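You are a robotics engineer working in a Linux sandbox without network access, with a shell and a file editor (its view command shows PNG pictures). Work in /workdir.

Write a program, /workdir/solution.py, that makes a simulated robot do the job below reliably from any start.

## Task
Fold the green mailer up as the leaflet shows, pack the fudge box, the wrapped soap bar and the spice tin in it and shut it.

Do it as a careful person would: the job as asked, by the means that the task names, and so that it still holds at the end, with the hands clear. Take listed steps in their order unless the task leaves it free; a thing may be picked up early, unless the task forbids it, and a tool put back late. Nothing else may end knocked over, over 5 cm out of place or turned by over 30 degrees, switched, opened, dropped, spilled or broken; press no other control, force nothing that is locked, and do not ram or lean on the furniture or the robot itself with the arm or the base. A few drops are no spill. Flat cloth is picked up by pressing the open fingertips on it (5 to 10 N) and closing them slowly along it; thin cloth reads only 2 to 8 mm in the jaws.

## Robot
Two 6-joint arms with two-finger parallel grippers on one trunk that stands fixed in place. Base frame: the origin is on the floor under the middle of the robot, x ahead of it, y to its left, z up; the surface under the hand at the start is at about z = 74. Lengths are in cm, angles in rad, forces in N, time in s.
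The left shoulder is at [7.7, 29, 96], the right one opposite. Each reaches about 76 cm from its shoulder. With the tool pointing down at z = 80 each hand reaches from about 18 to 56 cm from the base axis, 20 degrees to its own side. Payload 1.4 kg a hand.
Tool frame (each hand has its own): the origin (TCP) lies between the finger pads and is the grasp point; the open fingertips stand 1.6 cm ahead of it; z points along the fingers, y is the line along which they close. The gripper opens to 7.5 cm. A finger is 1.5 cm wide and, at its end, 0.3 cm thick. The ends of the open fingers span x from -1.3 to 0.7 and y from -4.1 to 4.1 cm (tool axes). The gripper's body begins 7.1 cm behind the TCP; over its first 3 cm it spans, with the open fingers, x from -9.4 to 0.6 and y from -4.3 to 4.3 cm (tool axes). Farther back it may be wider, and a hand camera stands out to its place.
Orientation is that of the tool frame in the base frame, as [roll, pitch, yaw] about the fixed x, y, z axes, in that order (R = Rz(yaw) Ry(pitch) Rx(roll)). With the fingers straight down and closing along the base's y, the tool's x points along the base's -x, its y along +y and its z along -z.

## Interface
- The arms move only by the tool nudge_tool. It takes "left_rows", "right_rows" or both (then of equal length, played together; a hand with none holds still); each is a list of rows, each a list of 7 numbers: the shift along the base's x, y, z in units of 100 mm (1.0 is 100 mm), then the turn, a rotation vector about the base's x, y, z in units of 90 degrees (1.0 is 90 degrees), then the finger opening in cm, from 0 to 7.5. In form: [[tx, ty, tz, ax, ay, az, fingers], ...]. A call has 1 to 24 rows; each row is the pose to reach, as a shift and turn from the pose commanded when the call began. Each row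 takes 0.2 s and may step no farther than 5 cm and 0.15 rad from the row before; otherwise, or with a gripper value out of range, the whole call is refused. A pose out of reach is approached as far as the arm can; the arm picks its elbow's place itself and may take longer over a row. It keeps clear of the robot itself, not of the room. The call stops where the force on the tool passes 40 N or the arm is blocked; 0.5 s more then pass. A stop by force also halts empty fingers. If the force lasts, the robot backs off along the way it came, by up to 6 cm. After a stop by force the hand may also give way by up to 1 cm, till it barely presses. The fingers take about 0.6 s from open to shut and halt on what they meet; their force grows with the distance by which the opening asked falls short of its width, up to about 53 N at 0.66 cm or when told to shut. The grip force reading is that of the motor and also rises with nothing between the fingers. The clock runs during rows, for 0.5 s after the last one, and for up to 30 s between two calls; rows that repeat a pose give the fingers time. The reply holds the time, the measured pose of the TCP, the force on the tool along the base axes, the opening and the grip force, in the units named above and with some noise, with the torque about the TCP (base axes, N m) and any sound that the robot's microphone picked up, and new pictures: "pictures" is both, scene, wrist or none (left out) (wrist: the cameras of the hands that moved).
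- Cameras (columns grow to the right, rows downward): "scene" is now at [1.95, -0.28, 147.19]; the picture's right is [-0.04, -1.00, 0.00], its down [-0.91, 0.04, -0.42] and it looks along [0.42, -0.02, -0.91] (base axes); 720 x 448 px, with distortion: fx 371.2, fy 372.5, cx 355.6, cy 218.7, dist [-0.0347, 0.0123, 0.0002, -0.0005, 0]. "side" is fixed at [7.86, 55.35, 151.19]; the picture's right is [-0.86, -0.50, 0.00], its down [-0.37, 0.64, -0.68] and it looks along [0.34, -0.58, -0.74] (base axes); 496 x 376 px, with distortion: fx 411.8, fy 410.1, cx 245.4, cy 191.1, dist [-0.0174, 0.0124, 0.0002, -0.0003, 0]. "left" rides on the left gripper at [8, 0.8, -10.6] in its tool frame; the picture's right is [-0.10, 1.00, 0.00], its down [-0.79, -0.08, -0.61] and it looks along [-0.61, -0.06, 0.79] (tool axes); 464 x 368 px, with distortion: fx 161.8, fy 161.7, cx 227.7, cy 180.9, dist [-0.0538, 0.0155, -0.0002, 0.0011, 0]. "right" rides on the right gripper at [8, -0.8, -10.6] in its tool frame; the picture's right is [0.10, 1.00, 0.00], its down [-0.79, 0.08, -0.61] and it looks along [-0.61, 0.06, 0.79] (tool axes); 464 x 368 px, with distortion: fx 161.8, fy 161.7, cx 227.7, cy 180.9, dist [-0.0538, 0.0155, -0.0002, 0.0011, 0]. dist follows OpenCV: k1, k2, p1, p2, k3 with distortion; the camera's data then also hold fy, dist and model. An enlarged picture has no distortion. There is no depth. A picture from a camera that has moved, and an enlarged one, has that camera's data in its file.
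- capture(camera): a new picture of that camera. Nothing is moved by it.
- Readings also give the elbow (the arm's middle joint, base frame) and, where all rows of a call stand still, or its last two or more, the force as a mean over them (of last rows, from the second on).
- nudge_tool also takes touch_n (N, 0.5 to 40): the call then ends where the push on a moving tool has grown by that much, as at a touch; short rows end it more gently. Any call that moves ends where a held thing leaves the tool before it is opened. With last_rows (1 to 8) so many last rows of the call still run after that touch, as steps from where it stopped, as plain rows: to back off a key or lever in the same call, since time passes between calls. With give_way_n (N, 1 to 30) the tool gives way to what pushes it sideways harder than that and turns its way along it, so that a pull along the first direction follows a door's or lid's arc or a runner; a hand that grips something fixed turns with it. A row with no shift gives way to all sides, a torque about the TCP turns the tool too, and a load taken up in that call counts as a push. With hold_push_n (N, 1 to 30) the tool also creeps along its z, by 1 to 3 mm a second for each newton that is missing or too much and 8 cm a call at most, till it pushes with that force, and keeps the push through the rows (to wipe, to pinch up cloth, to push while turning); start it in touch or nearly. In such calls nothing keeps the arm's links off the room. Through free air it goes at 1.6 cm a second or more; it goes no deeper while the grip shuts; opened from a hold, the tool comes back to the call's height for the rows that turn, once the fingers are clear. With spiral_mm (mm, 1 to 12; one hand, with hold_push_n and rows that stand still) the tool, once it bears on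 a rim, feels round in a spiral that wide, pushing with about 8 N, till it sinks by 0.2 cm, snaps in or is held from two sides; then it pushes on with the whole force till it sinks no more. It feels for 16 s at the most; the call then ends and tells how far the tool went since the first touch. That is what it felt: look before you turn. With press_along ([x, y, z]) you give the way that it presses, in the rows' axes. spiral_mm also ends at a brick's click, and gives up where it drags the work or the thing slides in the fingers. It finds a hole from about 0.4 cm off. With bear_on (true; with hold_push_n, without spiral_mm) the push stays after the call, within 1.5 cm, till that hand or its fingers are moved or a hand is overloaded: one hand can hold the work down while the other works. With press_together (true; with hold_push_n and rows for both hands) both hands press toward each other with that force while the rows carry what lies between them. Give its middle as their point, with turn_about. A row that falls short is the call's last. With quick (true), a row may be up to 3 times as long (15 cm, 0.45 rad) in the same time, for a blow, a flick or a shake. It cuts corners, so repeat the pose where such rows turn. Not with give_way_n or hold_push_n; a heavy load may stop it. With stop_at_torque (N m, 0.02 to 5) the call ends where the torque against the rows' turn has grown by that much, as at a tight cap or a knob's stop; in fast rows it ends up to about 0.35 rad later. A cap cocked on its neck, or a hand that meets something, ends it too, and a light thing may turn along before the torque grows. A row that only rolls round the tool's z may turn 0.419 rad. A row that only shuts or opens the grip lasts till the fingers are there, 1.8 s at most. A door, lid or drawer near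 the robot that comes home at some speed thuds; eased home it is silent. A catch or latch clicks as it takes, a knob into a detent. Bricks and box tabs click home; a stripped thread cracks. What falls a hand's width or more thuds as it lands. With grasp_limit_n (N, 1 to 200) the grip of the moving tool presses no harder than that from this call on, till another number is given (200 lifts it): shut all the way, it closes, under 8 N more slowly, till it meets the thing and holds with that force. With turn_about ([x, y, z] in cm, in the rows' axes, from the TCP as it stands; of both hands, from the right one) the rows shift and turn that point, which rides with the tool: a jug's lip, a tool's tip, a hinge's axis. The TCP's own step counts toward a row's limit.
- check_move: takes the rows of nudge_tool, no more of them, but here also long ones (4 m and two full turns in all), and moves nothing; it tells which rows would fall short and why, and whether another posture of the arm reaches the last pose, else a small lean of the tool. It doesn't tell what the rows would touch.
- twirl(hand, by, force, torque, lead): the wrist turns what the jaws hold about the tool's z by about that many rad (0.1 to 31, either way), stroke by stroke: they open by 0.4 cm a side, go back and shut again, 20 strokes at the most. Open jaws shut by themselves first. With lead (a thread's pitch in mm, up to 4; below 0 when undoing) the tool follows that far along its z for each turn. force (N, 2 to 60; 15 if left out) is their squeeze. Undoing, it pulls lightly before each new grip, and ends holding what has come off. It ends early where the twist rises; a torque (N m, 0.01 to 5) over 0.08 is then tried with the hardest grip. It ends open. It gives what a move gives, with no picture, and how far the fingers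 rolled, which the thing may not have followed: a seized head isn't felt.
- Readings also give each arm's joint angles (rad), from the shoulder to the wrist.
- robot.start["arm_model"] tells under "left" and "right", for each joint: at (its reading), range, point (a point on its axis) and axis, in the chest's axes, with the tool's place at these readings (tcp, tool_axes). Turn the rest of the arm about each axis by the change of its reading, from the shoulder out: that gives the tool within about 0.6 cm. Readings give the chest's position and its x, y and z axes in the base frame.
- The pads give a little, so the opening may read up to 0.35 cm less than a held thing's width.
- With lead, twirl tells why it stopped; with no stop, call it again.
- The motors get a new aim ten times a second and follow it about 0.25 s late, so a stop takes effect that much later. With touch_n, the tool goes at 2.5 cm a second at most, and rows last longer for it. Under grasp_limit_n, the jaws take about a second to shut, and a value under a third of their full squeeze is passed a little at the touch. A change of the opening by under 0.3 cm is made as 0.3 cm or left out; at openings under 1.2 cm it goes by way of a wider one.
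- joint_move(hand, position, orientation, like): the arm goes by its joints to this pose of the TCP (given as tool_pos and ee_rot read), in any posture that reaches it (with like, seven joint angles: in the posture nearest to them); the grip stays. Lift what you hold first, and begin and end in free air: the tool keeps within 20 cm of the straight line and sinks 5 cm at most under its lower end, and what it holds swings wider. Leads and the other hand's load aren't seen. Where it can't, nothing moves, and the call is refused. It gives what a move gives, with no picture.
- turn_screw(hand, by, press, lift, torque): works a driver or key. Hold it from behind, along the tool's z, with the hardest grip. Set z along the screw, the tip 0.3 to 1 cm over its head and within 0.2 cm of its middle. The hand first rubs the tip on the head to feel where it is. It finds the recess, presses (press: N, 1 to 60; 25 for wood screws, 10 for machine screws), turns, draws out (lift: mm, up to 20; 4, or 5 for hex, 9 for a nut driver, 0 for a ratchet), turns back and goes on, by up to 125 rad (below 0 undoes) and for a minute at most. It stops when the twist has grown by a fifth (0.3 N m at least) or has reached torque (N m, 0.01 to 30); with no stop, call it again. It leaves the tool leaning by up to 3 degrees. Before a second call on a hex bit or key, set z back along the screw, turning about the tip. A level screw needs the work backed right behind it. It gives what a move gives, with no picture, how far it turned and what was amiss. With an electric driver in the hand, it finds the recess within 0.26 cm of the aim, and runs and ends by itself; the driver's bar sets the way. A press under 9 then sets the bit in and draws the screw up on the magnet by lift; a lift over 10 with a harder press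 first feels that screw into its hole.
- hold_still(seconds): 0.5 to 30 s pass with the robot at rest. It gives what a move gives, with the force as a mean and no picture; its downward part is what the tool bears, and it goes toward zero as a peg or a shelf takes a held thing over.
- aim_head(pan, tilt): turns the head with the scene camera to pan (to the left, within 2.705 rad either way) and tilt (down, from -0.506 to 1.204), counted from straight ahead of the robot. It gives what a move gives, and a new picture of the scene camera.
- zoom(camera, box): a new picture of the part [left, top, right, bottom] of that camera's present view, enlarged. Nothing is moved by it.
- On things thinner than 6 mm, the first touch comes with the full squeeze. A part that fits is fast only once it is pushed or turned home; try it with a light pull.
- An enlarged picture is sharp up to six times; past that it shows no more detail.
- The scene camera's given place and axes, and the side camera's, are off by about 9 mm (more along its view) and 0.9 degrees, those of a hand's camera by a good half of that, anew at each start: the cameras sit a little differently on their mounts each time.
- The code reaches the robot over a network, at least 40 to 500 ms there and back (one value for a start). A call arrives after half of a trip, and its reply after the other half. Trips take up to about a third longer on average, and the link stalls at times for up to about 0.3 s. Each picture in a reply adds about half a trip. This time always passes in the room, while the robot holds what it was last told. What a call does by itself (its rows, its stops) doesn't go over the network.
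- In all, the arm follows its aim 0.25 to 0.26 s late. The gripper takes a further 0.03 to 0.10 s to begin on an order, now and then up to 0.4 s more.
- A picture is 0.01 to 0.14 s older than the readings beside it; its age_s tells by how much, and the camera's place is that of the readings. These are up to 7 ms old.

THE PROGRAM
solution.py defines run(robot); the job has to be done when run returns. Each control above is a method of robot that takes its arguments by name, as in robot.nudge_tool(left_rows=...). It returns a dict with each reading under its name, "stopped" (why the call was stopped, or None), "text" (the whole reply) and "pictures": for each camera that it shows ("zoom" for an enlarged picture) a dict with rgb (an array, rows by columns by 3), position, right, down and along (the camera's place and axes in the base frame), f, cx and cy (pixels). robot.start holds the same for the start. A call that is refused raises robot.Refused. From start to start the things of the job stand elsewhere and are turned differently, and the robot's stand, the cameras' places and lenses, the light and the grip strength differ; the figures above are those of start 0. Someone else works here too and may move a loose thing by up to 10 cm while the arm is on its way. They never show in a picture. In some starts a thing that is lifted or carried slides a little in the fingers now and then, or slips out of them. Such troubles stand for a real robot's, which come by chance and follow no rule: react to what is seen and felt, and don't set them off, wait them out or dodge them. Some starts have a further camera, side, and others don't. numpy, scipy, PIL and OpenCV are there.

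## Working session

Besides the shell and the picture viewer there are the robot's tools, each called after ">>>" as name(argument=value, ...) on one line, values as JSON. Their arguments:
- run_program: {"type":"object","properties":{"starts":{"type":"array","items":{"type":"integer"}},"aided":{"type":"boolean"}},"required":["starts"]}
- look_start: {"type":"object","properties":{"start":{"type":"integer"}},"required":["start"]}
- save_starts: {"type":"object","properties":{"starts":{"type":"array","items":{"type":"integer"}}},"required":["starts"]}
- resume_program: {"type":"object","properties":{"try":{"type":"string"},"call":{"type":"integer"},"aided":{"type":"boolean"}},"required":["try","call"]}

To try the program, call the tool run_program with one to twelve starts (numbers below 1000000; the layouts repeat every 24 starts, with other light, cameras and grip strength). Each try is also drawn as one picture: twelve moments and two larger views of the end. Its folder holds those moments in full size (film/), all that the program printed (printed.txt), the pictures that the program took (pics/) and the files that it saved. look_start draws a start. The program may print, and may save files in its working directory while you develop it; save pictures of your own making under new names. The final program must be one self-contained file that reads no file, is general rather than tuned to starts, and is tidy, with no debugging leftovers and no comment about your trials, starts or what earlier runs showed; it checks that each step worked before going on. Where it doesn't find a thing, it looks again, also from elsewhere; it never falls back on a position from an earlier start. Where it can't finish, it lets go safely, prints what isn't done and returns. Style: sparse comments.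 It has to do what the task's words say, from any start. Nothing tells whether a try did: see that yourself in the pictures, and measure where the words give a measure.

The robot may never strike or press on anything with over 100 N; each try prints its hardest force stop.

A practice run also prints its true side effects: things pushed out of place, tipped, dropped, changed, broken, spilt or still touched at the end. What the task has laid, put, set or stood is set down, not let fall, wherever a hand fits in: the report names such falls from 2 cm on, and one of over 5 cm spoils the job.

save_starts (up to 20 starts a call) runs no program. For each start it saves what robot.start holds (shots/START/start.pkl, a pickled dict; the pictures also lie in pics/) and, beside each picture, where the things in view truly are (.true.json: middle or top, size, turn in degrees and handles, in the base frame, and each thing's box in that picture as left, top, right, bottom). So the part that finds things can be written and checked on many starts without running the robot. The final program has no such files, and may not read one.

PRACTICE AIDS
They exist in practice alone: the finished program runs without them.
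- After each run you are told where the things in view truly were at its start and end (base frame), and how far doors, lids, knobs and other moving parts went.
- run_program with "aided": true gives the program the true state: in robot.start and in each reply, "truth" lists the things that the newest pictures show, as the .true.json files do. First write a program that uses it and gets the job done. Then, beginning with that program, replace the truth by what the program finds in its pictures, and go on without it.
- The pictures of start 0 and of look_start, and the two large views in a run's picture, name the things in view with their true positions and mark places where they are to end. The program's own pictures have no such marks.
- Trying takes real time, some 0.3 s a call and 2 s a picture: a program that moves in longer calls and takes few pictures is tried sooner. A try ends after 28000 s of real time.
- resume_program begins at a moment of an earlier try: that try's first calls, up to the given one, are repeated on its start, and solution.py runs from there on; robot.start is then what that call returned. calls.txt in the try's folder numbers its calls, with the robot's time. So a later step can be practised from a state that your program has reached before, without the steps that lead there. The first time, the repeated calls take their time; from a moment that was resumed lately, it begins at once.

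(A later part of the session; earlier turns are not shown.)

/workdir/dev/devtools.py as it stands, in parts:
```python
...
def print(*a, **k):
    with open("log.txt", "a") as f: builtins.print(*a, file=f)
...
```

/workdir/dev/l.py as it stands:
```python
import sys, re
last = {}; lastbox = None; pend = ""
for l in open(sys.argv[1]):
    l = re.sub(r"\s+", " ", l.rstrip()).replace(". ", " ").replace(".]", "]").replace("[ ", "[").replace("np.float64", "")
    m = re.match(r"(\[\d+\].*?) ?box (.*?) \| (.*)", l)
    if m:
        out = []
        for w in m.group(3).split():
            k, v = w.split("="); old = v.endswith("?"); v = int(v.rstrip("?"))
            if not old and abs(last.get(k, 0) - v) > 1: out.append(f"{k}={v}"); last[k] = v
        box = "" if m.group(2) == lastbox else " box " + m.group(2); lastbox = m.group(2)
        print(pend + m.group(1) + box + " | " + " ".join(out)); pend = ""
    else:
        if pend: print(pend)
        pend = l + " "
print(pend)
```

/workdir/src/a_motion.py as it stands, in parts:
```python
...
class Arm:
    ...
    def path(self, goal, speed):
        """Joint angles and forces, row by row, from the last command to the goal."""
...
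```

```bash
cd /workdir; sed -n 95,327p dev/core.py; cat dev/t6.py; cat dev/t9.py; cat dev/t7.py
```

```text
class Arm:
    """Turns wanted poses into commands that allow for the joints' friction and softness."""
    BAND = A(0.005, 0.017, 0.014, 0.018, 0.018, 0.015)
    STIFF = A(80, 80, 80, 10, 10, 10)

    def __init__(self, hand, start):
        self.hand = hand
        self.kin = Kinematics(start["arm_model"][hand], np.array(start["chest position"]))
        self.read(start)
        self.grip, self.contact = self.width, TIP
        self.rebase()

    def read(self, reply):
        h = self.hand
        self.p = np.array(reply[h + "_tool_pos"], float)
        self.R = Rot.from_euler("xyz", reply[h + "_ee_rot"]).as_matrix()
        self.q = self.kin.solve(self.p, self.R, np.array(reply[h + "_joint angles"])[Kinematics.USED])[0]
        self.width = reply[h + "_grip_width"]
        self.felt = np.array(reply[h + "_wrist_force"], float)

    def rebase(self):
        self.sent = (self.p, self.R)
        self.want, self.lead, self.force = self.q, np.zeros(6), np.zeros(3)

    @property
    def tip(self):
        return self.p + self.R @ TIP

    def path(self, goal, q, force, speed):
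        p, R = self.kin.pose(q)
        if goal.by_joints:
            q1, miss = self.kin.solve(goal.p, goal.R, q)
            probe = [self.kin.pose(q + (q1 - q) * s)[0] for s in np.linspace(0, 1, 7)]
            length = np.linalg.norm(np.diff(probe, axis=0), axis=1).sum()
            n = int(max(length / speed, np.abs(q1 - q).max() / 0.08)) + 1
            qs = [q + (q1 - q) * (i + 1) / n for i in range(n)]
        else:
            turn = rotvec(goal.R @ R.T)
            n = int(max(np.linalg.norm(goal.p - p) / speed, np.linalg.norm(turn) / 0.08,
                        np.linalg.norm(goal.force - force) / 4)) + 1
            qs, miss = [], 0
            for s in np.arange(1, n + 1) / n:
                q, e = self.kin.solve(p + (goal.p - p) * s, turned(turn * s) @ R, q)
                qs.append(q)
                miss = max(miss, e)
        if miss > 0.5: print("  IK miss", self.hand, round(miss, 2), goal.p, qs[-1])  # DEV
        return np.array([np.r_[q, force + (goal.force - force) * (i + 1) / len(qs)] for i, q in enumerate(qs)])

    def command(self, q, force, grip):
        self.lead = np.clip(self.lead + (q - self.want) * 4, -np.maximum(self.BAND, -self.lead),
                            np.maximum(self.BAND, self.lead))
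        self.want, self.force, self.grip = q, force, grip
        aim = q + self.lead + self.kin.levers(q, self.contact) @ force / 100 / self.STIFF
        return self.kin.pose(np.clip(aim, self.kin.range[:, 0] + 0.01, self.kin.range[:, 1] - 0.01)) + (grip,)

    @property
    def exerted(self):
        """The force that the fingertips exert, judged by how far they fall short."""
        p, R = self.kin.pose(self.want)
        levers = self.kin.levers(self.q)
        return self.force + np.linalg.solve(levers.T / self.STIFF @ levers / 100, p + R @ TIP - self.tip)

    def correct(self):
        error = self.want - self.q
        held = self.kin.solve(*self.sent, self.q)[0] - self.q
        way = np.sign(error)
        self.lead = np.where(np.abs(error) > 0.002, way * np.clip(held * way, 0.85 * self.BAND, 0.05), held - error)
        return self.command(self.want, self.force, self.grip)


class Body:
    def __init__(self, robot):
        self.robot = robot
        self.reply = robot.start
        self.arm = {h: Arm(h, robot.start) for h in HANDS}

    def take(self, reply):
        self.reply = reply
        for arm in self.arm.values():
            arm.read(reply)
        return reply

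    def move(self, speed=2.5, rest=0, **ways):
        """Runs each hand through its goals; the hands reach their n-th goals together."""
        options = {k: ways.pop(k) for k in list(ways) if k not in HANDS}
        rows = {h: [] for h in ways}
        for i in range(max(map(len, ways.values()))):
            goals = {h: w[min(i, len(w) - 1)] for h, w in ways.items()}
            parts = {}
            for h, goal in goals.items():
                arm = self.arm[h]
                parts[h] = np.vstack([np.r_[arm.want, arm.force], arm.path(goal, arm.want, arm.force, speed)])
            n = max(len(part) for part in parts.values()) - 1
            for h, part in parts.items():
                arm = self.arm[h]
                grips = np.linspace(arm.grip, arm.grip if goals[h].grip is None else goals[h].grip, n + 1)[1:]
                for s, grip in zip(np.arange(1, n + 1) / n * (len(part) - 1), grips):
                    k = min(int(s), len(part) - 2)
                    state = part[k] + (part[k + 1] - part[k]) * (s - k)
                    rows[h].append(arm.command(state[:6], state[6:], grip))
        return self.send({h: r + r[-1:] * rest for h, r in rows.items()}, **options)

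    def settle(self, *hands, within=0.15, tries=2):
        for _ in range(tries):
            off = [h for h in hands if self.lag(h) > within]
            if not off:
                break
            self.send({h: [self.arm[h].correct()] * 2 for h in off})

    def lag(self, hand):
        arm = self.arm[hand]
        p, R = arm.kin.pose(arm.want)
        return np.linalg.norm(p + R @ TIP - arm.tip)

    def fingers(self, rest=3, **grips):
        options = {k: grips.pop(k) for k in list(grips) if k not in HANDS}
        for h, grip in grips.items():
            self.arm[h].grip = grip
        return self.send({h: [self.arm[h].sent + (grip,)] * rest for h, grip in grips.items()}, **options)

    def send(self, rows, carrying=False, **options):
        """Plays the rows; False if they were cut short. Card that brushes both fingers does not count as a load."""
        while any(rows.values()):
            rows = self.split(rows)
            args = dict(options)
            for h, seq in rows.items():
                p0, R0 = self.arm[h].sent
                args[h + "_rows"] = [[*map(float, (p - p0) / 10), *map(float, rotvec(R @ R0.T) / (np.pi / 2)), float(g)]
                                     for p, R, g in seq[:24]]
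                self.arm[h].sent = seq[:24][-1][:2]
            reply = self.take(self.robot.nudge_tool(**args))
            played = 24
            lost = re.search(r"stopped in row (\d+).*left the tool", reply["text"])
            short = [h for h in rows if h + " hand out of reach" in reply["text"]]
            if lost and not carrying:
                played = int(lost.group(1)) - 1
                for h, arm in self.arm.items():
                    rows.setdefault(h, [arm.sent + (arm.grip,)] * max(map(len, rows.values())))
                    arm.sent = (arm.p, arm.R)
            elif reply["stopped"] or short:
                for h in (HANDS if reply["stopped"] else short):
                    self.arm[h].rebase()
                return False
            rows = {h: seq[played:] for h, seq in rows.items()}
        return True

    def split(self, rows):
        out = {h: [] for h in rows}
        last = {h: self.arm[h].sent for h in rows}
        for step in zip(*rows.values()):
            step = dict(zip(rows, step))
            turn = {h: rotvec(step[h][1] @ last[h][1].T) for h in rows}
            n = 1 + int(max(max(np.linalg.norm(step[h][0] - last[h][0]) / 4.8, np.linalg.norm(turn[h]) / 0.145) for h in rows))
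            for h, (p, R, grip) in step.items():
                p0, R0 = last[h]
                out[h] += [(p0 + (p - p0) * s, turned(turn[h] * s) @ R0, grip) for s in np.arange(1, n + 1) / n]
                last[h] = (p, R)
        return out


# The mailer: u runs along it to the right, v toward the lid, z up. Each panel has its parent,
# a point and the axis of its crease, and its outline on the flat blank.
CARD = 0.3


def blank_panels():
    notch = [(1.05 * np.cos(a), -11.88 + 1.05 * np.sin(a)) for a in np.linspace(np.pi, 0, 5)]
    corner = [(8.3, 22.8), (8.3, 26.3), (7.8, 27.55), (6.5, 28.1)]
    panels = {
        "base": (None, None, None, [(-9.8, -5.65), (9.8, -5.65), (9.8, 5.65), (-9.8, 5.65)]),
        "front": ("base", (0, -5.65), (-1, 0), [(-9.55, -11.88)] + notch + [(9.55, -11.88), (9.55, -5.65), (-9.55, -5.65)]),
        "back": ("base", (0, 5.65), (1, 0), [(-9.55, 5.65), (9.55, 5.65), (9.55, 11.75), (-9.55, 11.75)]),
        "lid": ("back", (0, 11.75), (1, 0), [(-8.75, 11.75), (8.75, 11.75), (8.75, 22.8), (-8.75, 22.8)]),
        "flap": ("lid", (0, 22.8), (1, 0), corner + [(-u, v) for u, v in corner[::-1]]),
    }
    ear = [(9.5, 6.1), (14.3, 6.1), (14.7, 6.5), (14.7, 10.1), (12.25, 11.5), (9.5, 11.65)]
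    sides = {
        "outer": ("base", 9.8, [(9.8, -5.8), (15.93, -5.8), (15.93, 5.8), (9.8, 5.8)]),
        "top": ("outer", 15.93, [(15.93, -5.4), (16.57, -5.4), (16.57, 5.4), (15.93, 5.4)]),
        "inner": ("top", 16.57, [(16.57, -5.4), (22.55, -5.1), (22.55, 5.1), (16.57, 5.4)]),
        "front ear": ("front", 9.5, [(u, -v) for u, v in ear[::-1]]),
        "back ear": ("back", 9.5, ear),
        "wing": ("lid", 8.73, [(8.73, 11.95), (9.9, 12.2), (11.1, 12.9), (12.5, 14.5), (13.95, 16.8), (13.95, 20.4), (8.73, 22.2)]),
    }
    for h, s in SIDE.items():
        for name, (parent, u, outline) in sides.items():
            parent = parent if parent in ("base", "front", "back", "lid") else h + " " + parent
            panels[h + " " + name] = (parent, (s * u, 0), (0, -s), [(s * a, b) for a, b in outline[::s]])
    return panels


PANELS = blank_panels()
CREASES = [name for name in PANELS if name != "base"]


class Mailer:
    """Where the mailer lies, and how far each crease is folded (degrees)."""

    def __init__(self, origin, R, folds=None):
        self.origin, self.R = np.asarray(origin, float), R
        self.fold = dict.fromkeys(CREASES, 0.0) | dict(folds or {})

    @staticmethod
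    def at(x, y, turn=0.0, folds=None):
        return Mailer(A(x, y, TABLE), rot([0, 0, 1], turn - np.pi / 2), folds)

    @property
    def turn(self):
        return np.arctan2(self.R[1, 1], self.R[0, 1])

    def but(self, folds):
        return Mailer(self.origin, self.R, self.fold | folds)

    def point(self, u, v, z=0.0):
        return self.origin + self.R @ A(u, v, z)

    def placed(self):
        out = {}
        for name, (parent, pivot, axis, _) in PANELS.items():
            if parent is None:
                out[name] = (self.R, self.origin + self.R[:, 2] * CARD / 2)
                continue
            R, t = out[parent]
            Rc, p = turned(A(*axis, 0) * rad(self.fold[name])), A(*pivot, 0)
            out[name] = (R @ Rc, R @ (p - Rc @ p) + t)
        return out

    def goal(self, hand, tip, z, x, grip=None, force=(0, 0, 0), at=TIP, by_joints=False):
        """A goal given for the right hand in the mailer's axes; the left hand gets its mirror image."""
        mirror = A(SIDE[hand], 1, 1)
        R = self.R @ frame(mirror * z, mirror * x)
        at = at * A(1, SIDE[hand], 1)
        return Goal(self.point(*(mirror * tip)) - R @ at, R, grip, self.R @ (mirror * force), by_joints)
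import pickle, time
exec(open('/workdir/src/a_motion.py').read() + open('/workdir/src/b_model.py').read())
np.set_printoptions(precision=2, suppress=True, linewidth=200)
S = pickle.load(open('shots/0/start.pkl', 'rb')); a = Arm("right", S); print(a.here.p, S["right_tool_pos"])
m = Mailer([38, 0, 0]).folded({"front": 85, "back": 85})
t = time.time(); room = Room(m.surface(), Arm("left", S).kin.spheres(Arm("left", S).q, 0)); print(time.time() - t)
g = m.goal("right", vec(12, 10, 6), -vec(1, 0, 1), -Y, 0); t = time.time(); print(a.kin.reach(g), time.time() - t)
a.want = a.kin.reach(m.goal("right", vec(6, -1, 8), -vec(0, -.5, 1), -Y, 0))[0]
t = time.time(); r = room.route(a, g); print(time.time() - t, [m.local(x.p) for x in r])
print(placements(m.state)[NAMES.index("lid")], len(a.kin.spheres(a.q, 0)[1]))
import pickle, time
exec(''.join(open(f'/workdir/src/{f}.py').read() for f in ('a_motion', 'b_model', 'c_vision')))
for n, v, m, G in pickle.load(open('pics/t8.pkl', 'rb')):
    edge = table_edge(v, m); s = f"{n:3d} "
    allowed = (GRID[..., 0] > edge + 1) & (GRID[..., 0] < 62) & (np.abs(GRID[..., 1]) < 52) & (silhouette(v, m) == 0)
    for kind, names in (("block", ["fudge box", "soap bar"]), ("tin", ["spice tin"])):
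        names = [k for k in names if k in G]
        s += " | vis " + ",".join(f"{v.shows(v.pixels(G[k].centre + (Good(kind, G[k].centre, G[k].turn).ring(1) - G[k].centre))).mean():.1f}" for k in names)
        for g in find_goods(v, kind, 3, allowed):
            k = min(names, key=lambda k: norm(G[k].centre - g.centre)) if names else None
            if k and norm(G[k].centre - g.centre) < 3: s += f" {k[:2]}:{g.contrast:.2f} e{norm(G[k].centre - g.centre):.1f}" + (f",{(g.turn - G[k].turn + 90) % 180 - 90:.0f}" if kind == "block" else "")
            else: s += f" FALSE:{g.contrast:.2f}@{g.centre[0]:.0f},{g.centre[1]:.0f}"
    print(s)
import pickle, time, json, glob, sys
exec(''.join(open(f'/workdir/src/{f}.py').read() for f in ('a_motion', 'b_model', 'c_vision')))
np.set_printoptions(precision=2, suppress=True, linewidth=200)
def pose_of(p): return np.array(p["position"], float), Rotation.from_matrix(np.stack([p["right"], p["down"], p["along"]], 1)).as_matrix()
TN = {"fudge box": "fudge box", "soap bar": "wrapped soap bar", "spice tin": "spice tin"}
ims = []
for n in map(int, sys.argv[1:]):
    S = pickle.load(open(f'shots/{n}/start.pkl', 'rb')); pic = S["pictures"]["scene"]; T = {}
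    for f in sorted(glob.glob(f'shots/{n}/pics/*.true.json')):
        d = json.load(open(f)); d = d if isinstance(d, list) else d.get('things', d)
        for t in d: T.setdefault(t['name'], t)
    B = [Arm(h, S) for h in HANDS]; B = [a.kin.spheres(a.q, a.width) for a in B]
    v = View(pic, pose_of(pic), (np.concatenate([b[0] for b in B]), np.concatenate([b[1] for b in B]) * 1.2 + 0.5))
    t0 = time.time(); sc, m = locate(v, Mailer([40, 0, 0]), range(-180, 180, 6)); t = T["green mailer"]
    true = Mailer([*t["centre"][:2], t["yaw"] + 90]); r = v.resect(m, v.pose, (12, 6, 3, 3), vec(1, 1, 1, .016, .016, .016))
    s = f"{n:2d} {sc:.2f} {m.state[:3] - true.state[:3]}"
    if r: v.pose = r[0]
    else: s += " NORESECT"
    edge = table_edge(v, m); s += f" edge {edge:.1f} ({m.x - edge:.1f})"; G = []
    for name in SIZES:
        g = find_good(v, name, (GRID[..., 0] > edge) & (GRID[..., 0] < 62) & (np.abs(GRID[..., 1]) < 56)); tt = T[TN[name]]
        c = m.point(true.local(vec(*tt["centre"]))); vis = v.shows(v.pixels(Good(name, c, tt["yaw"]).ring(1))).mean()
        s += f" | {name[:2]} v{vis:.1f} " + (f"{g.contrast:.2f} {norm(g.centre - c):.2f} {(g.turn - tt['yaw'] - m.turn + true.turn + 90) % 180 - 90 if not g.round else 0:.0f}" if g else "none")
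        if g: G.append(g)
    C = clutter(v, m, G); print(s, f"{time.time() - t0:.1f}s")
    im = np.exp(v.from_above(GRID, 0)[0]).clip(0, 255).astype(np.uint8)
    for P, col in [(C[C[:, 2] == TABLE], (255, 0, 255)), (C[C[:, 2] == TABLE + 20], (0, 0, 255))] + [(g.ring(1), (0, 255, 255)) for g in G] + [(np.c_[np.full(60, edge), np.arange(-30, 30)], (255, 255, 0))]:
        ij = np.round((P[:, :2] - GRID[0, 0]) / CELL).astype(int).clip(0, np.array(GRID.shape[:2]) - 1); im[ij[:, 0], ij[:, 1]] = col
    ims.append(im[::-1, ::-1])
ims += [ims[0] * 0] * (-len(ims) % 4)
cv2.imwrite('pics/m.png', np.vstack([np.hstack(ims[i:i + 4]) for i in range(0, min(16, len(ims)), 4)])[..., ::-1])
```

```bash
cd /workdir; python3 - <<'E'
import json,pickle
t=json.load(open('shots/7/pics/000_scene.true.json')) if __import__('os').path.exists('shots/7/pics/000_scene.true.json') else None
import glob
print(glob.glob('shots/7/**',recursive=True))
for x in (t if isinstance(t,list) else t.get('things',t)): print(x)
d=pickle.load(open('shots/7/start.pkl','rb')); print(d.keys()); print({k:(v if k!='rgb' else v.shape) for k,v in d['pictures']['scene'].items()}); print(d['text'])
E
ls runs | tail -8; ls runs/078_start7 runs/076_start7; cat runs/076_start7/calls.txt | tail -5 | cut -c1-200
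```

```text
['shots/7/', 'shots/7/start.pkl', 'shots/7/pics', 'shots/7/pics/000_scene.png', 'shots/7/pics/000_left.json', 'shots/7/pics/000_left.png', 'shots/7/pics/000_side.true.json', 'shots/7/pics/000_scene.json', 'shots/7/pics/000_scene.true.json', 'shots/7/pics/000_right.true.json', 'shots/7/pics/000_right.png', 'shots/7/pics/000_left.true.json', 'shots/7/pics/000_side.json', 'shots/7/pics/000_right.json', 'shots/7/pics/000_side.png']
{'name': 'green mailer', 'centre': [36.7, -3.3, 74.1], 'size': [19.6, 11.3, 0.3], 'yaw': -53.0, 'tilt': 0, 'foot_top_z': [74.0, 74.3], 'box': [318, 176, 427, 270]}
{'name': 'fudge box', 'centre': [35.0, -34.4, 75.0], 'size': [7.5, 4.5, 2.0], 'yaw': -104.0, 'tilt': 0, 'foot_top_z': [74.0, 76.0], 'box': [504, 209, 546, 241]}
{'name': 'green mailer inside', 'top': [37.0, -3.1, 74.3], 'size': [15.2, 8.6], 'yaw': -53.0}
{'name': 'wrapped soap bar', 'centre': [49.4, -33.0, 75.0], 'size': [7.0, 4.5, 2.0], 'yaw': -94.0, 'tilt': 0, 'foot_top_z': [74.0, 76.0], 'box': [491, 154, 525, 177]}
{'name': 'spice tin', 'centre': [44.8, 30.7, 75.0], 'size': [5.0, 5.0, 2.0], 'yaw': -104.0, 'tilt': 0, 'foot_top_z': [74.0, 76.0], 'box': [200, 173, 226, 198]}
{'name': 'green mailer right front ear', 'centre': [37.0, -18.1, 74.1], 'handles': [[38.4, -19.4, 74.1]], 'moves': 'turns', 'axis': [-0.8, -0.6, 0.0], 'pivot': [35.3, -16.2, 74.1], 'now': -0.0, 'shut_open': [90.0, 0.0], 'box': [427, 203, 459, 236]}
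{'name': 'green mailer front wall', 'centre': [29.7, -8.5, 74.1], 'moves': 'turns', 'axis': [-0.6, 0.8, 0.0], 'pivot': [32.1, -6.7, 74.1], 'now': 0.0, 'shut_open': [90.0, 0.0], 'box': [352, 215, 445, 293]}
{'name': 'green mailer right outer wall', 'centre': [44.4, -13.7, 74.1], 'moves': 'turns', 'axis': [-0.8, -0.6, 0.0], 'pivot': [42.5, -11.2, 74.1], 'now': -0.0, 'shut_open': [90.0, 0.0], 'box': [393, 162, 449, 214]}
{'name': 'green mailer right wall top', 'centre': [46.4, -16.4, 74.1], 'moves': 'turns', 'axis': [-0.8, -0.6, 0.0], 'pivot': [46.2, -16.1, 74.1], 'now': 0.0, 'shut_open': [90.0, 0.0], 'box': [415, 162, 450, 198]}
{'name': 'green mailer left outer wall', 'centre': [28.9, 7.0, 74.1], 'moves': 'turns', 'axis': [0.8, 0.6, 0.0], 'pivot': [30.8, 4.5, 74.1], 'now': -0.0, 'shut_open': [90.0, 0.0], 'box': [292, 226, 351, 288]}
{'name': 'green mailer left wall top', 'centre': [26.9, 9.7, 74.1], 'moves': 'turns', 'axis': [0.8, 0.6, 0.0], 'pivot': [27.1, 9.4, 74.1], 'now': 0.0, 'shut_open': [90.0, 0.0], 'box': [291, 245, 323, 288]}
{'name': 'green mailer right inner wall', 'centre': [48.4, -19.1, 74.1], 'handles': [[49.7, -20.8, 74.1]], 'moves': 'turns', 'axis': [-0.8, -0.6, 0.0], 'pivot': [46.6, -16.6, 74.1], 'now': 0.0, 'shut_open': [90.0, 0.0], 'box': [417, 149, 469, 196]}
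{'name': 'green mailer left front ear', 'centre': [22.6, 1.2, 74.1], 'handles': [[21.8, 2.9, 74.1]], 'moves': 'turns', 'axis': [0.8, 0.6, 0.0], 'pivot': [23.9, -1.0, 74.1], 'now': -0.0, 'shut_open': [90.0, 0.0], 'box': [333, 270, 370, 302]}
{'name': 'green mailer left inner wall', 'centre': [24.9, 12.4, 74.1], 'handles': [[23.6, 14.2, 74.1]], 'moves': 'turns', 'axis': [0.8, 0.6, 0.0], 'pivot': [26.7, 10.0, 74.1], 'now': 0.0, 'shut_open': [90.0, 0.0], 'box': [266, 247, 322, 306]}
{'name': 'green mailer left back ear', 'centre': [36.3, 11.4, 74.1], 'handles': [[34.9, 12.7, 74.1]], 'moves': 'turns', 'axis': [0.8, 0.6, 0.0], 'pivot': [38.0, 9.5, 74.1], 'now': 0.0, 'shut_open': [90.0, 0.0], 'box': [291, 205, 318, 238]}
{'name': 'green mailer back wall', 'centre': [43.6, 1.9, 74.1], 'moves': 'turns', 'axis': [0.6, -0.8, 0.0], 'pivot': [41.2, 0.0, 74.1], 'now': -0.0, 'shut_open': [90.0, 0.0], 'box': [302, 159, 391, 225]}
dict_keys(['stopped', 'text', 't', 'left_tool_pos', 'left_ee_rot', 'left_wrist_force', 'left_moment', 'left_grip_width', 'left_gripper_force', 'left_joint angles', 'left_elbow', 'right_tool_pos', 'right_ee_rot', 'right_wrist_force', 'right_moment', 'right_grip_width', 'right_gripper_force', 'right_joint angles', 'right_elbow', 'chest position', 'chest axes', 'head pan, tilt', 'pictures', 'arm_model'])
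{'position': array([ 2.1400e+00, -4.0000e-02,  1.4735e+02]), 'right': array([-0.0047, -1.    ,  0.    ]), 'down': array([-0.8995,  0.0042, -0.437 ]), 'along': array([ 0.437 , -0.0021, -0.8995]), 'f': 389.7, 'cx': 355.6, 'cy': 218.7, 'fy': 391.0, 'dist': array([-0.0347,  0.0123,  0.0002, -0.0005,  0.    ]), 'model': 'radial', 'age_s': 0.047, 'rgb': (448, 720, 3)}
t: 0.0
left_tool_pos: [26.35, 6.06, 100.98]
left_ee_rot: [-3.129, -0.004, 3.129]
left_wrist_force: [-0.5, 0.2, 0.2]
left_moment: [-0.01, -0.03, -0.01]
left_grip_width: 7.5
left_gripper_force: 0.1
left_joint angles: [0.764, 0.283, 0.0, 1.384, 1.47, 1.559, 0.752]
left_elbow: [12.7, 23.5, 121.41]
right_tool_pos: [31.65, -23.44, 95.08]
right_ee_rot: [3.133, -0.003, -3.138]
right_wrist_force: [-0.1, 0.4, -0.6]
right_moment: [-0.02, 0.02, 0.01]
right_grip_width: 7.5
right_gripper_force: 0.0
right_joint angles: [0.211, 0.143, 0.0, 1.789, 1.211, 1.562, 0.206]
right_elbow: [11.61, -28.81, 122.11]
chest position: [0.01, 0.01, 96.02]
chest axes: [[1.0, 0.0, 0.0], [0.0, 1.0, 0.0], [0.0, 0.0, 1.0]]
head pan, tilt: [-0.005, 1.119]
076_start7
077_start11
077_start2
077_start7
077_start9
078_start11
078_start2
078_start7
runs/076_start7:
calls.txt
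ck_shut.pkl
ck_tucked.pkl
film
film.png
log.pkl
log.txt
pics
printed.txt
solution.py

runs/078_start7:
calib.pkl
calls.txt
film
film.png
log.pkl
log.txt
pics
printed.txt
solution.py
326 719.9 s zoom
327 720.4 s zoom
328 731.3 s hold_still
329 731.6 s zoom
330 732.0 s zoom
```

View /workdir/runs/076_start7/film.png

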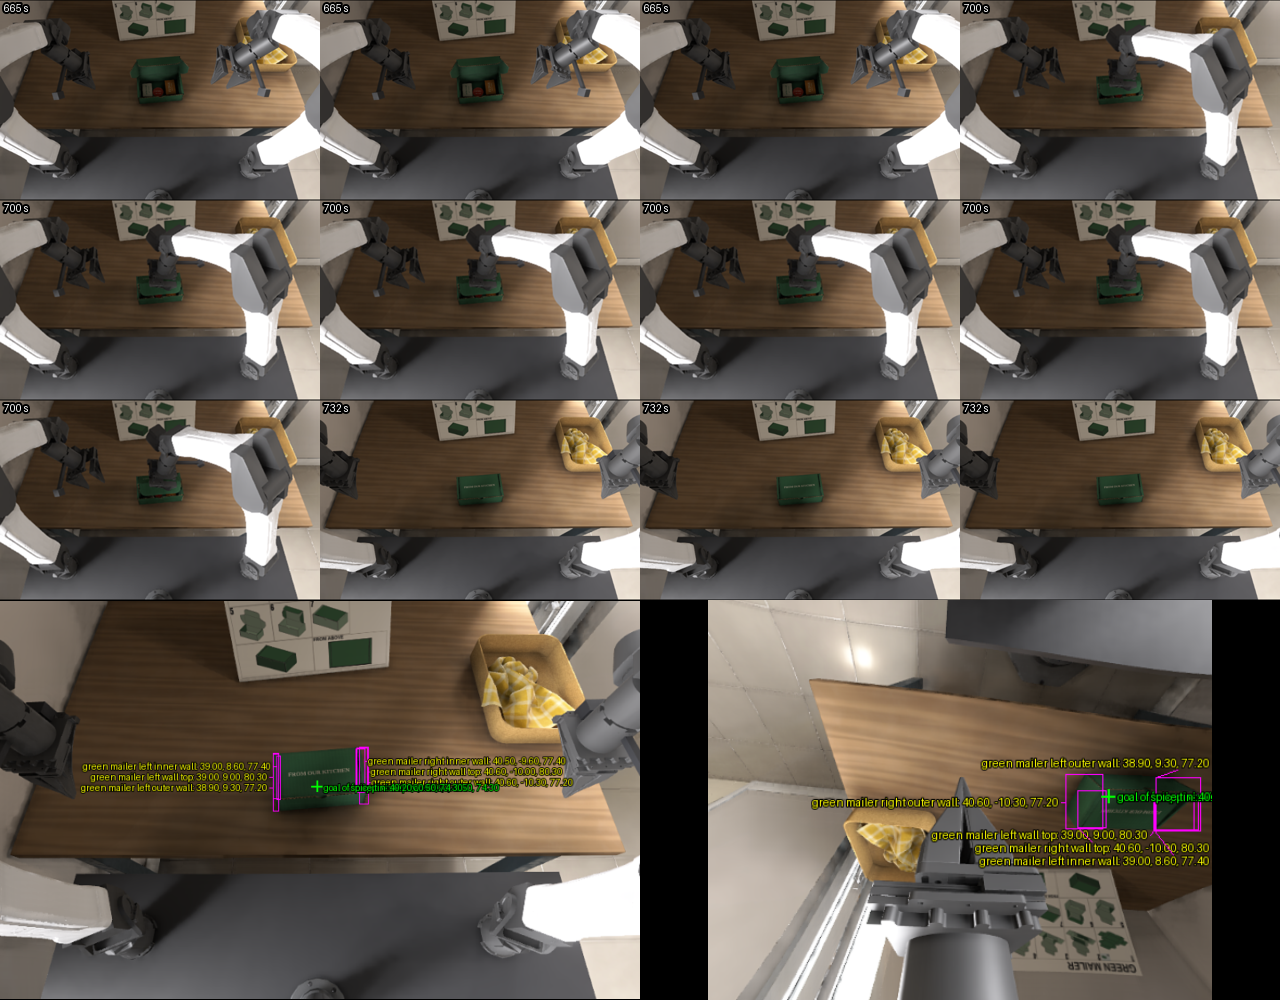

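```bash
cd /workdir; cat dev/c1.py | cut -c1-220; python3 - <<'E'
import pickle
d=pickle.load(open('runs/078_start7/calib.pkl','rb'))
print({k:(v if k!='rgb' else v.shape) for k,v in d['zoom'].items()})
print({k:(v if k!='rgb' else v.shape) for k,v in d['shots'][0]['pic'].items()})
print({k:(v if k!='rgb' else v.shape) for k,v in d['shots'][0]['zoom'].items()})
print(d['start']['arm_model']['right'])
E
grep -n "def run" -A14 runs/0{59,62,64}_start7/solution.py | cut -c1-260 | cut -d- -f3-
```

```text
import pickle, sys, time
exec(open('/workdir/dev/core.py').read())
from scipy.optimize import least_squares
np.set_printoptions(precision=2, suppress=True, linewidth=200)
class View:
    def __init__(self, pic):
        u, _, vt = np.linalg.svd(np.stack([pic["right"], pic["down"], pic["along"]], 1))
        self.p, self.R = np.array(pic["position"], float), u @ vt
        self.f, self.c, self.dist = A(pic["f"], pic.get("fy", pic["f"])), A(pic["cx"], pic["cy"]), pic.get("dist")
        self.rgb = pic["rgb"]; self.im = cv2.GaussianBlur(self.rgb.astype(np.float32), (0, 0), 0.7)
        self.green = np.log((self.im[..., 1] + 3) / (self.im[..., 0] + 3))
    def pixel(self, P, pose=None):
        p, R = pose or (self.p, self.R)
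        d = (P - p) @ R; z = np.maximum(d[..., 2], 0.5); x, y = d[..., 0] / z, d[..., 1] / z
        if self.dist is not None:
            k1, k2, p1, p2, _ = self.dist; r = np.minimum(x * x + y * y, 4); s = 1 + k1 * r + k2 * r * r
            x, y = x * s + 2 * p1 * x * y + p2 * (r + 2 * x * x), y * s + p1 * (r + 2 * y * y) + 2 * p2 * x * y
        return np.stack([x, y], -1) * self.f + self.c
    def sample(self, im, px):
        return cv2.remap(im, px[..., 0].astype(np.float32), px[..., 1].astype(np.float32), cv2.INTER_LINEAR, borderMode=cv2.BORDER_REPLICATE)
def outline(step=0.5):
    polys = {n: np.array(p[3]) for n, p in PANELS.items()}; out = []
    for n, poly in polys.items():
        for a, b in zip(poly, np.roll(poly, -1, 0)):
            L = np.linalg.norm(b - a); t = (b - a) / L; nrm = A(t[1], -t[0]); k = max(1, int(L / step))
            for s in (np.arange(k) + 0.5) / k:
                p = a + (b - a) * s
                if all(cv2.pointPolygonTest(q.astype(np.float32), tuple(p + nrm * d), False) < 0 for q in polys.values() for d in (0.1, 0.5, 0.9)): out.append([*p, *t])
    return np.array(out)
OUT = outline()
import os
if os.path.exists('pics/outline.npy'): OUT = np.load('pics/outline.npy'); OUT[:, 1] += 0.05
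GRIP = np.array([(228, 150), (290, 250), (345, 250), (345, 368), (120, 368), (120, 250), (170, 250)], np.int32)
def edges(v, P, T, pose, reach, mask=None):
    a = v.pixel(P, pose); t = v.pixel(P + T * 0.05, pose) - a; scale = np.linalg.norm(t, axis=1); t /= scale[:, None] + 1e-9
    n = np.stack([-t[:, 1], t[:, 0]], 1)
    s = np.arange(-reach - 2, reach + 2.01, 0.5)
    px = a[:, None] + n[:, None] * s[:, None]
    im = sum(v.sample(v.im, px + t[:, None] * k) for k in (-1, 0, 1)) / 3
    D = im[..., 1] - im[..., 0]; g = np.log((im[..., 1] + 3) / (im[..., 0] + 3))
    grad = (D[:, 2:-4] - D[:, 4:-2]); ok = (g[:, :-6] > 0.25) & (g[:, 6:] < 0.15)
    sc = grad * ok * np.exp(-(s[3:-3] / reach) ** 2); k = np.clip(sc.argmax(1), 1, sc.shape[1] - 2); i = np.arange(len(k))
    l, c, r = grad[i, k - 1], grad[i, k], grad[i, k + 1]
    off = s[3:-3][k] + 0.5 * np.clip(0.5 * (l - r) / np.minimum(l - 2 * c + r, -1e-3), -1, 1)
    q = a + n * off[:, None]; H, W = v.green.shape
    good = (sc[i, k] > 2) & (q > 3).all(1) & (q < (W - 4, H - 4)).all(1) & (((P - pose[0]) @ pose[1])[:, 2] > 3)
    if mask is not None: good &= v.sample(mask, q[:, None])[:, 0] == 0
    return good, q, n
def moved(pose, x): return pose[0] + pose[1] @ x[:3], pose[1] @ turned(x[3:])
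def fit(v, m, pose, reaches, mask=None, sig=A(1, 1, 1, .1, .1, .1)):
    P = np.c_[OUT[:, :2], np.full(len(OUT), 0.3)] @ m.R.T + m.origin; T = np.c_[OUT[:, 2:], np.zeros(len(OUT))] @ m.R.T
    x = np.zeros(6)
    for reach in reaches:
        good, q, n = edges(v, P, T, moved(pose, x), reach, mask)
        f = lambda x: np.r_[((v.pixel(P[good], moved(pose, x)) - q[good]) * n[good]).sum(1), x / sig * 0.3]
        r = least_squares(f, x, loss="cauchy", f_scale=max(0.5, reach / 5), x_scale=sig); x = r.x
    return moved(pose, x), good, q, n, r.fun[:-6], P, np.linalg.inv(r.jac.T @ r.jac)
def draw(v, P, pose, good, q):
    im = v.rgb.copy(); im = (255 * (im / 255) ** 0.7).astype(np.uint8)
    for p in v.pixel(P, pose):
        if np.abs(p).max() < 2000: cv2.circle(im, tuple(np.round(p * 8).astype(int)), 6, (255, 255, 0), -1, cv2.LINE_AA, 3)
    return im
if __name__ == "__main__":
  res = {}
  for st in (7, 11, 2):
    d = pickle.load(open(f'runs/078_start{st}/calib.pkl', 'rb')); t = d["things"]["green mailer"]
    m = Mailer.at(*t["centre"][:2], rad(t["yaw"] + 90)); print(st, t, d["after"]["green mailer"]["centre"])
    ims = []; out = []
    for k in ("scene", "zoom"):
        v = View(d[k]); pose, good, q, n, r, P, C = fit(v, m, (v.p, v.R), (25, 15, 8, 4, 3), sig=A(1, 1, 1, .02, .02, .02))
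        print(k, good.sum(), np.median(np.abs(r)), pose[0] - v.p, np.degrees(rotvec(pose[1] @ v.R.T)), np.sqrt(np.diag(C)) * 0.3 * A(1, 1, 1, 57, 57, 57))
        head = pose
    cv2.imwrite(f'pics/z{st}.png', draw(v, P, pose, good, q)[..., ::-1])
    mask = cv2.fillPoly(np.zeros((368, 464), np.uint8), [GRIP], 1)
    for i, s in enumerate(d["shots"]):
        v = View(s["pic"]); pose, good, q, n, r, P, C = fit(v, m, (v.p, v.R), (25, 25, 15, 15, 8, 4, 3, 3), mask)
        print(i, s["h"], good.sum(), round(np.median(np.abs(r)), 2), pose[0] - v.p, np.degrees(rotvec(pose[1] @ v.R.T)), np.sqrt(np.diag(C))[:3] * 0.3)
        ims.append(draw(v, P, pose, good, q)); out.append(dict(pose=pose, good=good, q=q, n=n, r=r))
    res[st] = dict(shots=out, head=head)
    cv2.imwrite(f'pics/w{st}.png', np.vstack([np.hstack(ims[i:i + 4]) for i in (0, 4, 8)])[..., ::-1])
  pickle.dump(res, open('pics/c1.pkl', 'wb'))
{'position': array([ 2.1400e+00, -1.0000e-02,  1.4735e+02]), 'right': array([-0.0012, -1.    ,  0.    ]), 'down': array([-0.8995,  0.0011, -0.437 ]), 'along': array([ 4.370e-01, -5.000e-04, -8.995e-01]), 'f': 707.2, 'cx': 368.2, 'cy': 261.2, 'age_s': 0.021, 'rgb': (450, 720, 3)}
{'position': array([31.12,  8.94, 96.01]), 'right': array([0.0929, 0.9957, 0.0038]), 'down': array([ 0.7788, -0.075 ,  0.6228]), 'along': array([ 0.6203, -0.055 , -0.7824]), 'f': 161.8, 'cx': 227.7, 'cy': 180.9, 'fy': 161.7, 'dist': array([-0.0538,  0.0155, -0.0002,  0.0011,  0.    ]), 'model': 'radial', 'age_s': 0.021, 'rgb': (368, 464, 3)}
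{'position': array([ 2.1400e+00, -1.0000e-02,  1.4735e+02]), 'right': array([-0.0012, -1.    ,  0.    ]), 'down': array([-0.8995,  0.0011, -0.437 ]), 'along': array([ 4.370e-01, -5.000e-04, -8.995e-01]), 'f': 2917.2, 'cx': 694.6, 'cy': 446.8, 'age_s': 0.021, 'rgb': (450, 720, 3)}
{'at': [0.21049, 0.14294, 0.0, 1.78896, 1.21126, 1.5619, 0.2063], 'range': [[-2.58309, 3.01942], [-1.53589, 2.05949], [0.0, 0.0], [0.03491, 3.05433], [-1.53589, 1.53589], [0.03491, 3.10669], [-2.05949, 2.05949]], 'point': [[6.0, -30.0, -4.09], [7.96, -29.58, 0.0], [7.96, -29.58, 0.0], [11.63, -28.79, 26.13], [36.12, -23.56, 23.09], [39.97, -22.74, 15.68], [36.1, -23.54, 12.16]], 'axis': [[0.0, 0.0, 1.0], [-0.2089, 0.9779, 0.0], [0.0, 0.0, 0.0], [-0.2089, 0.9779, 0.0], [-0.2089, 0.9779, 0.0], [-0.9779, -0.2089, 0.0016], [-0.0034, 0.0083, -1.0]], 'slides': [False, False, False, False, False, False, False], 'tcp': [31.65, -23.45, -0.93], 'tool_axes': [[-1.0, -0.0042, 0.0033], [-0.0042, 1.0, 0.0083], [-0.0034, 0.0083, -1.0]]}
runs/059_start7/solution.py:827:def run(robot):
    b, s, _ = begin(robot, ("057_start7", "half"))
    m = s.mailer()
    full_roll(b, m, "left"); seat(b, m, "left"); checkpoint(b, "left")

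runs/062_start7/solution.py:844:def run(robot):
    b, s, _ = begin(robot, ("061_start7", "left"))
    m = s.mailer()
    wing_back(b, m, "right"); m = see(b, "wing", side=False)
    lift_side(b, m, "right"); m = see(b, "lifted", side=False); half_roll(b, m, "right"); full_roll(b, m, "right"); seat(b, m, "right"); m = see(b, "seated", side=False)
    b.fingers(left=3, right=3)
    leave_side(b, m, "right"); leave_side(b, m, "left"); park(b)
    m = see(b, "sides", 18); checkpoint(b, "sides")

runs/064_start7/solution.py:861:def run(robot):
    b, s, _ = begin(robot, ("063_start7", "pinched"))
    m = s.mailer()
    seat(b, m, "right"); m = see(b, "seated", side=False)
    b.fingers(left=3, right=3)
    leave_side(b, m, "right"); leave_side(b, m, "left"); park(b)
    m = see(b, "sides", 18); checkpoint(b, "sides")
```

```bash
cd /workdir; for r in 056 057 058 060 061 066 067 068 069 075 076; do f=$(ls -d runs/${r}_*|head -1); echo "== $f"; sed -n '/^def run(/,$p' $f/solution.py | tail -n +2 | cut -c1-330; done; python3 dev/l.py runs/060_start7/log.txt | sed -E 's/F\[[^]]*\] //g' | cut -c1-170 | head -70
```

```text
== runs/056_start7
    b, s, _ = begin(robot, ("054_start7", "ears"))
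    m = s.mailer()
    aside(b, m, "left"); let_up(b, "right"); s.state("up"); hold_astride(b, m, "right"); m = see(b, "astride", 20, side=False)
    lift_side(b, m, "left"); half_roll(b, m, "left"); m = see(b, "half", 18); checkpoint(b, "half")
    b.move(speed=1, right=[astride(m, "right", 0.5, 4.5), astride(m, "right", 2, 4.5)])
    set_wall(b, m, "right", "front"); free_wall(b, m, "right", "front"); m = see(b, "front set", 18, side=False)
    set_wall(b, m, "right", "back"); m = see(b, "back set", 18); checkpoint(b, "set")
    full_roll(b, m, "left"); checkpoint(b, "pinched"); seat(b, m, "left"); checkpoint(b, "left")
== runs/057_start7
    b, s, _ = begin(robot, ("054_start7", "ears"))
    m = s.mailer()
    aside(b, m, "left"); let_up(b, "right"); s.state("up"); hold_astride(b, m, "right"); m = see(b, "astride", 20, side=False)
    lift_side(b, m, "left"); checkpoint(b, "lifted"); half_roll(b, m, "left"); m = see(b, "half", 18); checkpoint(b, "half")
    b.move(speed=1, right=[astride(m, "right", 0.5, 4.5), astride(m, "right", 2, 4.5)])
    set_wall(b, m, "right", "front"); free_wall(b, m, "right", "front"); m = see(b, "front set", 18, side=False)
    set_wall(b, m, "right", "back"); m = see(b, "back set", 18); checkpoint(b, "set")
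    full_roll(b, m, "left"); checkpoint(b, "pinched"); seat(b, m, "left"); checkpoint(b, "left")
== runs/058_start7
    b, s, _ = begin(robot, ("057_start7", "pinched"))
    m = s.mailer()
    free_wall(b, m, "right", "back"); s.state("freed")
    seat(b, m, "left"); checkpoint(b, "left")
== runs/060_start7
    b, s, _ = begin(robot, ("058_start7", "left"))
    g = ear_grip(Mailer.at(37, -0.8, 0.04), "right", "back", 90, 3)
    b.move(speed=2, right=[backed(g, 9)]); aside(b, s.mailer(), "right"); m = see(b, "clear", side=False)
    m = Mailer.at(37.5, 0, 0)
    b.move(speed=1, rest=3, left=[ridge(m, "left", 1.8, 0, -6, -3)]); m = see(b, "held", side=False)
    lift_side(b, m, "right"); m = see(b, "lifted", side=False); half_roll(b, m, "right"); full_roll(b, m, "right"); seat(b, m, "right"); m = see(b, "seated", side=False)
    b.fingers(left=3, right=3)
    leave_side(b, m, "right"); leave_side(b, m, "left"); park(b)
    m = see(b, "sides", 18); checkpoint(b, "sides")
== runs/061_start7
    b, s, _ = begin(robot, ("057_start7", "pinched"))
    m = s.mailer(); b.arm["right"].rebase()
    b.fingers(right=3, grasp_limit_n=200); s.state("freed")
    b.move(speed=2, right=[backed(ear_grip(m, "right", "back", 92, 3), 9)]); aside(b, m, "right")
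    seat(b, m, "left"); m = see(b, "clear", side=False)
    b.move(speed=1, rest=3, left=[ridge(m, "left", 1.8, 0, -6, -3)]); m = see(b, "held", side=False); checkpoint(b, "left")
    lift_side(b, m, "right"); m = see(b, "lifted", side=False); half_roll(b, m, "right"); full_roll(b, m, "right"); seat(b, m, "right"); m = see(b, "seated", side=False)
    b.fingers(left=3, right=3)
    leave_side(b, m, "right"); leave_side(b, m, "left"); park(b)
    m = see(b, "sides", 18); checkpoint(b, "sides")
== runs/066_start7
    b, s, _ = begin(robot, ("064_start7", "sides"))
    m = s.mailer()
    m = pack(b, m, "right", "fudge box", 5.4, 4.5, -12)
    m = pack(b, m, "right", "wrapped soap bar", -5.4, 4.5, 12)
    park(b)
    m = pack(b, m, "left", "spice tin", 0, 5, 0, az=1)
    park(b)
    m = see(b, "packed", 18); checkpoint(b, "packed")
== runs/067_start7
    b, s, _ = begin(robot, ("066_start7", "packed"))
    m = s.mailer()
    m = pack(b, m, "right", "fudge box", 5.4, 4.5, -12)
    checkpoint(b, "packed")
    bend_wings(b, m); m = see(b, "wings", 20); checkpoint(b, "wings")
    bend_flap(b, m, "right"); m = see(b, "flap", 20); checkpoint(b, "flap")
    press_flap(b, m, "right"); m = see(b, "flap2", 20); checkpoint(b, "flap2")
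== runs/068_start7
    b, s, _ = begin(robot, ("067_start7", "packed"))
    m = s.mailer()
    bend_wings(b, m); m = see(b, "wings", 20); checkpoint(b, "wings")
    bend_flap(b, m, "right"); m = see(b, "flap", 20); checkpoint(b, "flap")
    press_flap(b, m, "right"); m = see(b, "flap2", 20); checkpoint(b, "flap2")
== runs/069_start7
    b, s, _ = begin(robot, ("068_start7", "flap"))
    m = s.mailer(); b.move(speed=3, right=[m.goal("right", A(22, -6, 20), lean(30), FRONT, 0, by_joints=True)])
    lower_lid(b, m); m = see(b, "lowered", 20); checkpoint(b, "lowered")
    tuck(b, m, "right"); park(b); m = see(b, "shut", 20); checkpoint(b, "shut")
== runs/075_start7
    b, s, _ = begin(robot, ("071_start7", "flap"))
    m = s.mailer()
    lower_lid(b, m); m = see(b, "lowered", 20); checkpoint(b, "lowered")
    if m.fold["lid"] < 20: return
    tuck(b, m, "right"); park(b); m = see(b, "shut", 20); b.robot.hold_still(seconds=10); see(b, "later", 20); checkpoint(b, "shut")
== runs/076_start7
    b, s, _ = begin(robot, ("075_start7", "lowered"))
    m = s.mailer()
    tuck(b, m, "right"); park(b); m = see(b, "shut", 20); b.robot.hold_still(seconds=10); see(b, "later", 20); checkpoint(b, "shut")
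[174] clear box [38.9, -0.1, 74.4] -85 tilt 1 | front=88 back=88 LO=90 LT=84 LI=96 LFE=90 RI=39 RBE=85 RW=10
[176] held box [38.0, 0.1, 74.2] -91 tilt 1 | 
l [-9.2 2.3 1.8] X[-0 1 -6] g0.8 r [15.6 5 5.2] X[28 -26 20] g0.0 [178] | RFE=90
l [-9.8 2.5 1.8] X[0 -1 -5] g0.8 r [6.6 4.9 12.3] X[2 -10 4] g0.0 [179] box [38.8, 0.8, 74.4] -88 tilt 1 | lid=-5 RW=120
l [-9.8 2.5 1.8] X[0 -1 -6] g0.8 r [12.7 5.4 16.5] X[11 -16 10] g4.5 [180] box [38.7, 0.9, 74.2] -89 tilt 1 | lid=-2 RW=61
[181] lifted | 
r [8.9 8.4 9.2] X[31 -46 29] g4.5 [183] box [39.7, 2.2, 74.2] -84 tilt 1 | lid=-8 RW=89
r [8.1 9.9 9.5] X[20 -53 30] g4.5 [184] box [40.3, 2.9, 74.2] -82 tilt 0 | lid=-15 RW=99
r [8.3 9.8 9.2] X[5 -38 14] g4.5 [185] | lid=-11 RW=112
r [8.2 8.8 6.8] X[3 -32 12] g3.8 [186] box [40.2, 2.8, 74.2] -82 tilt 0 | lid=-3 RW=119
r [7.8 8.1 5.4] X[5 -30 14] g2.5 [187] box [40.1, 2.6, 74.2] -83 tilt 1 | RW=126
r [7.4 8.1 5.4] X[8 -33 18] g1.2 [188] box [40.1, 2.5, 74.2] -83 tilt 1 | RW=121
palm [7.8 0.2 9.1] r [7.4 8 5.3] X[8 -32 20] g0.7 0.0 [189] box [40.0, 2.4, 74.2] -83 tilt 1 | RBE=89 RW=118
palm [7.9 0.2 9.1] r [7.5 8 5.3] X[8 -32 20] g1.2 0.0 [190] box [40.0, 2.4, 74.2] -83 tilt 0 | RBE=85 RW=121
palm [9.4 -2.2 6.4] r [9 5.1 1.7] X[4 -19 5] g1.2 0.1 [191] box [39.7, 2.0, 74.2] -84 tilt 1 | RBE=80 RW=114
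palm [9.6 -2.6 6.1] r [9.3 4.7 1.3] X[3 -17 -6] g1.2 0.1 [192] box [39.7, 2.0, 74.2] -85 tilt 1 | RFE=88
palm [9.4 -2.8 6.1] r [8.9 4.4 1.3] X[4 -15 -4] g0.5 0.1 [193] box [39.6, 1.7, 74.2] -86 tilt 1 | RBE=89 RW=118
palm [8.9 -1.8 6.8] r [8.5 5.5 2.2] X[5 -21 16] g0.5 0.0 [194] box [39.5, 1.7, 74.2] -86 tilt 0 | lid=-6 RFE=90 RBE=96 RW=123
palm [8.9 -1.8 6.9] r [8.5 5.6 2.2] X[5 -21 15] g1.2 0.1 [195] | RBE=87 RW=128
palm [9.7 -2.8 6.1] r [9.4 4.4 1.2] X[3 -15 -9] g1.2 0.0 [196] box [39.5, 1.6, 74.2] -86 tilt 0 | lid=-3 RFE=88 RBE=85 RW=120
[198] seated | lid=-6 RBE=94 RW=132
[204] sides box [42.1, -8.3, 74.3] -86 tilt 1 | lid=-2 RO=-4 RBE=85 RW=61
CHECKPOINT sides call 204 
```

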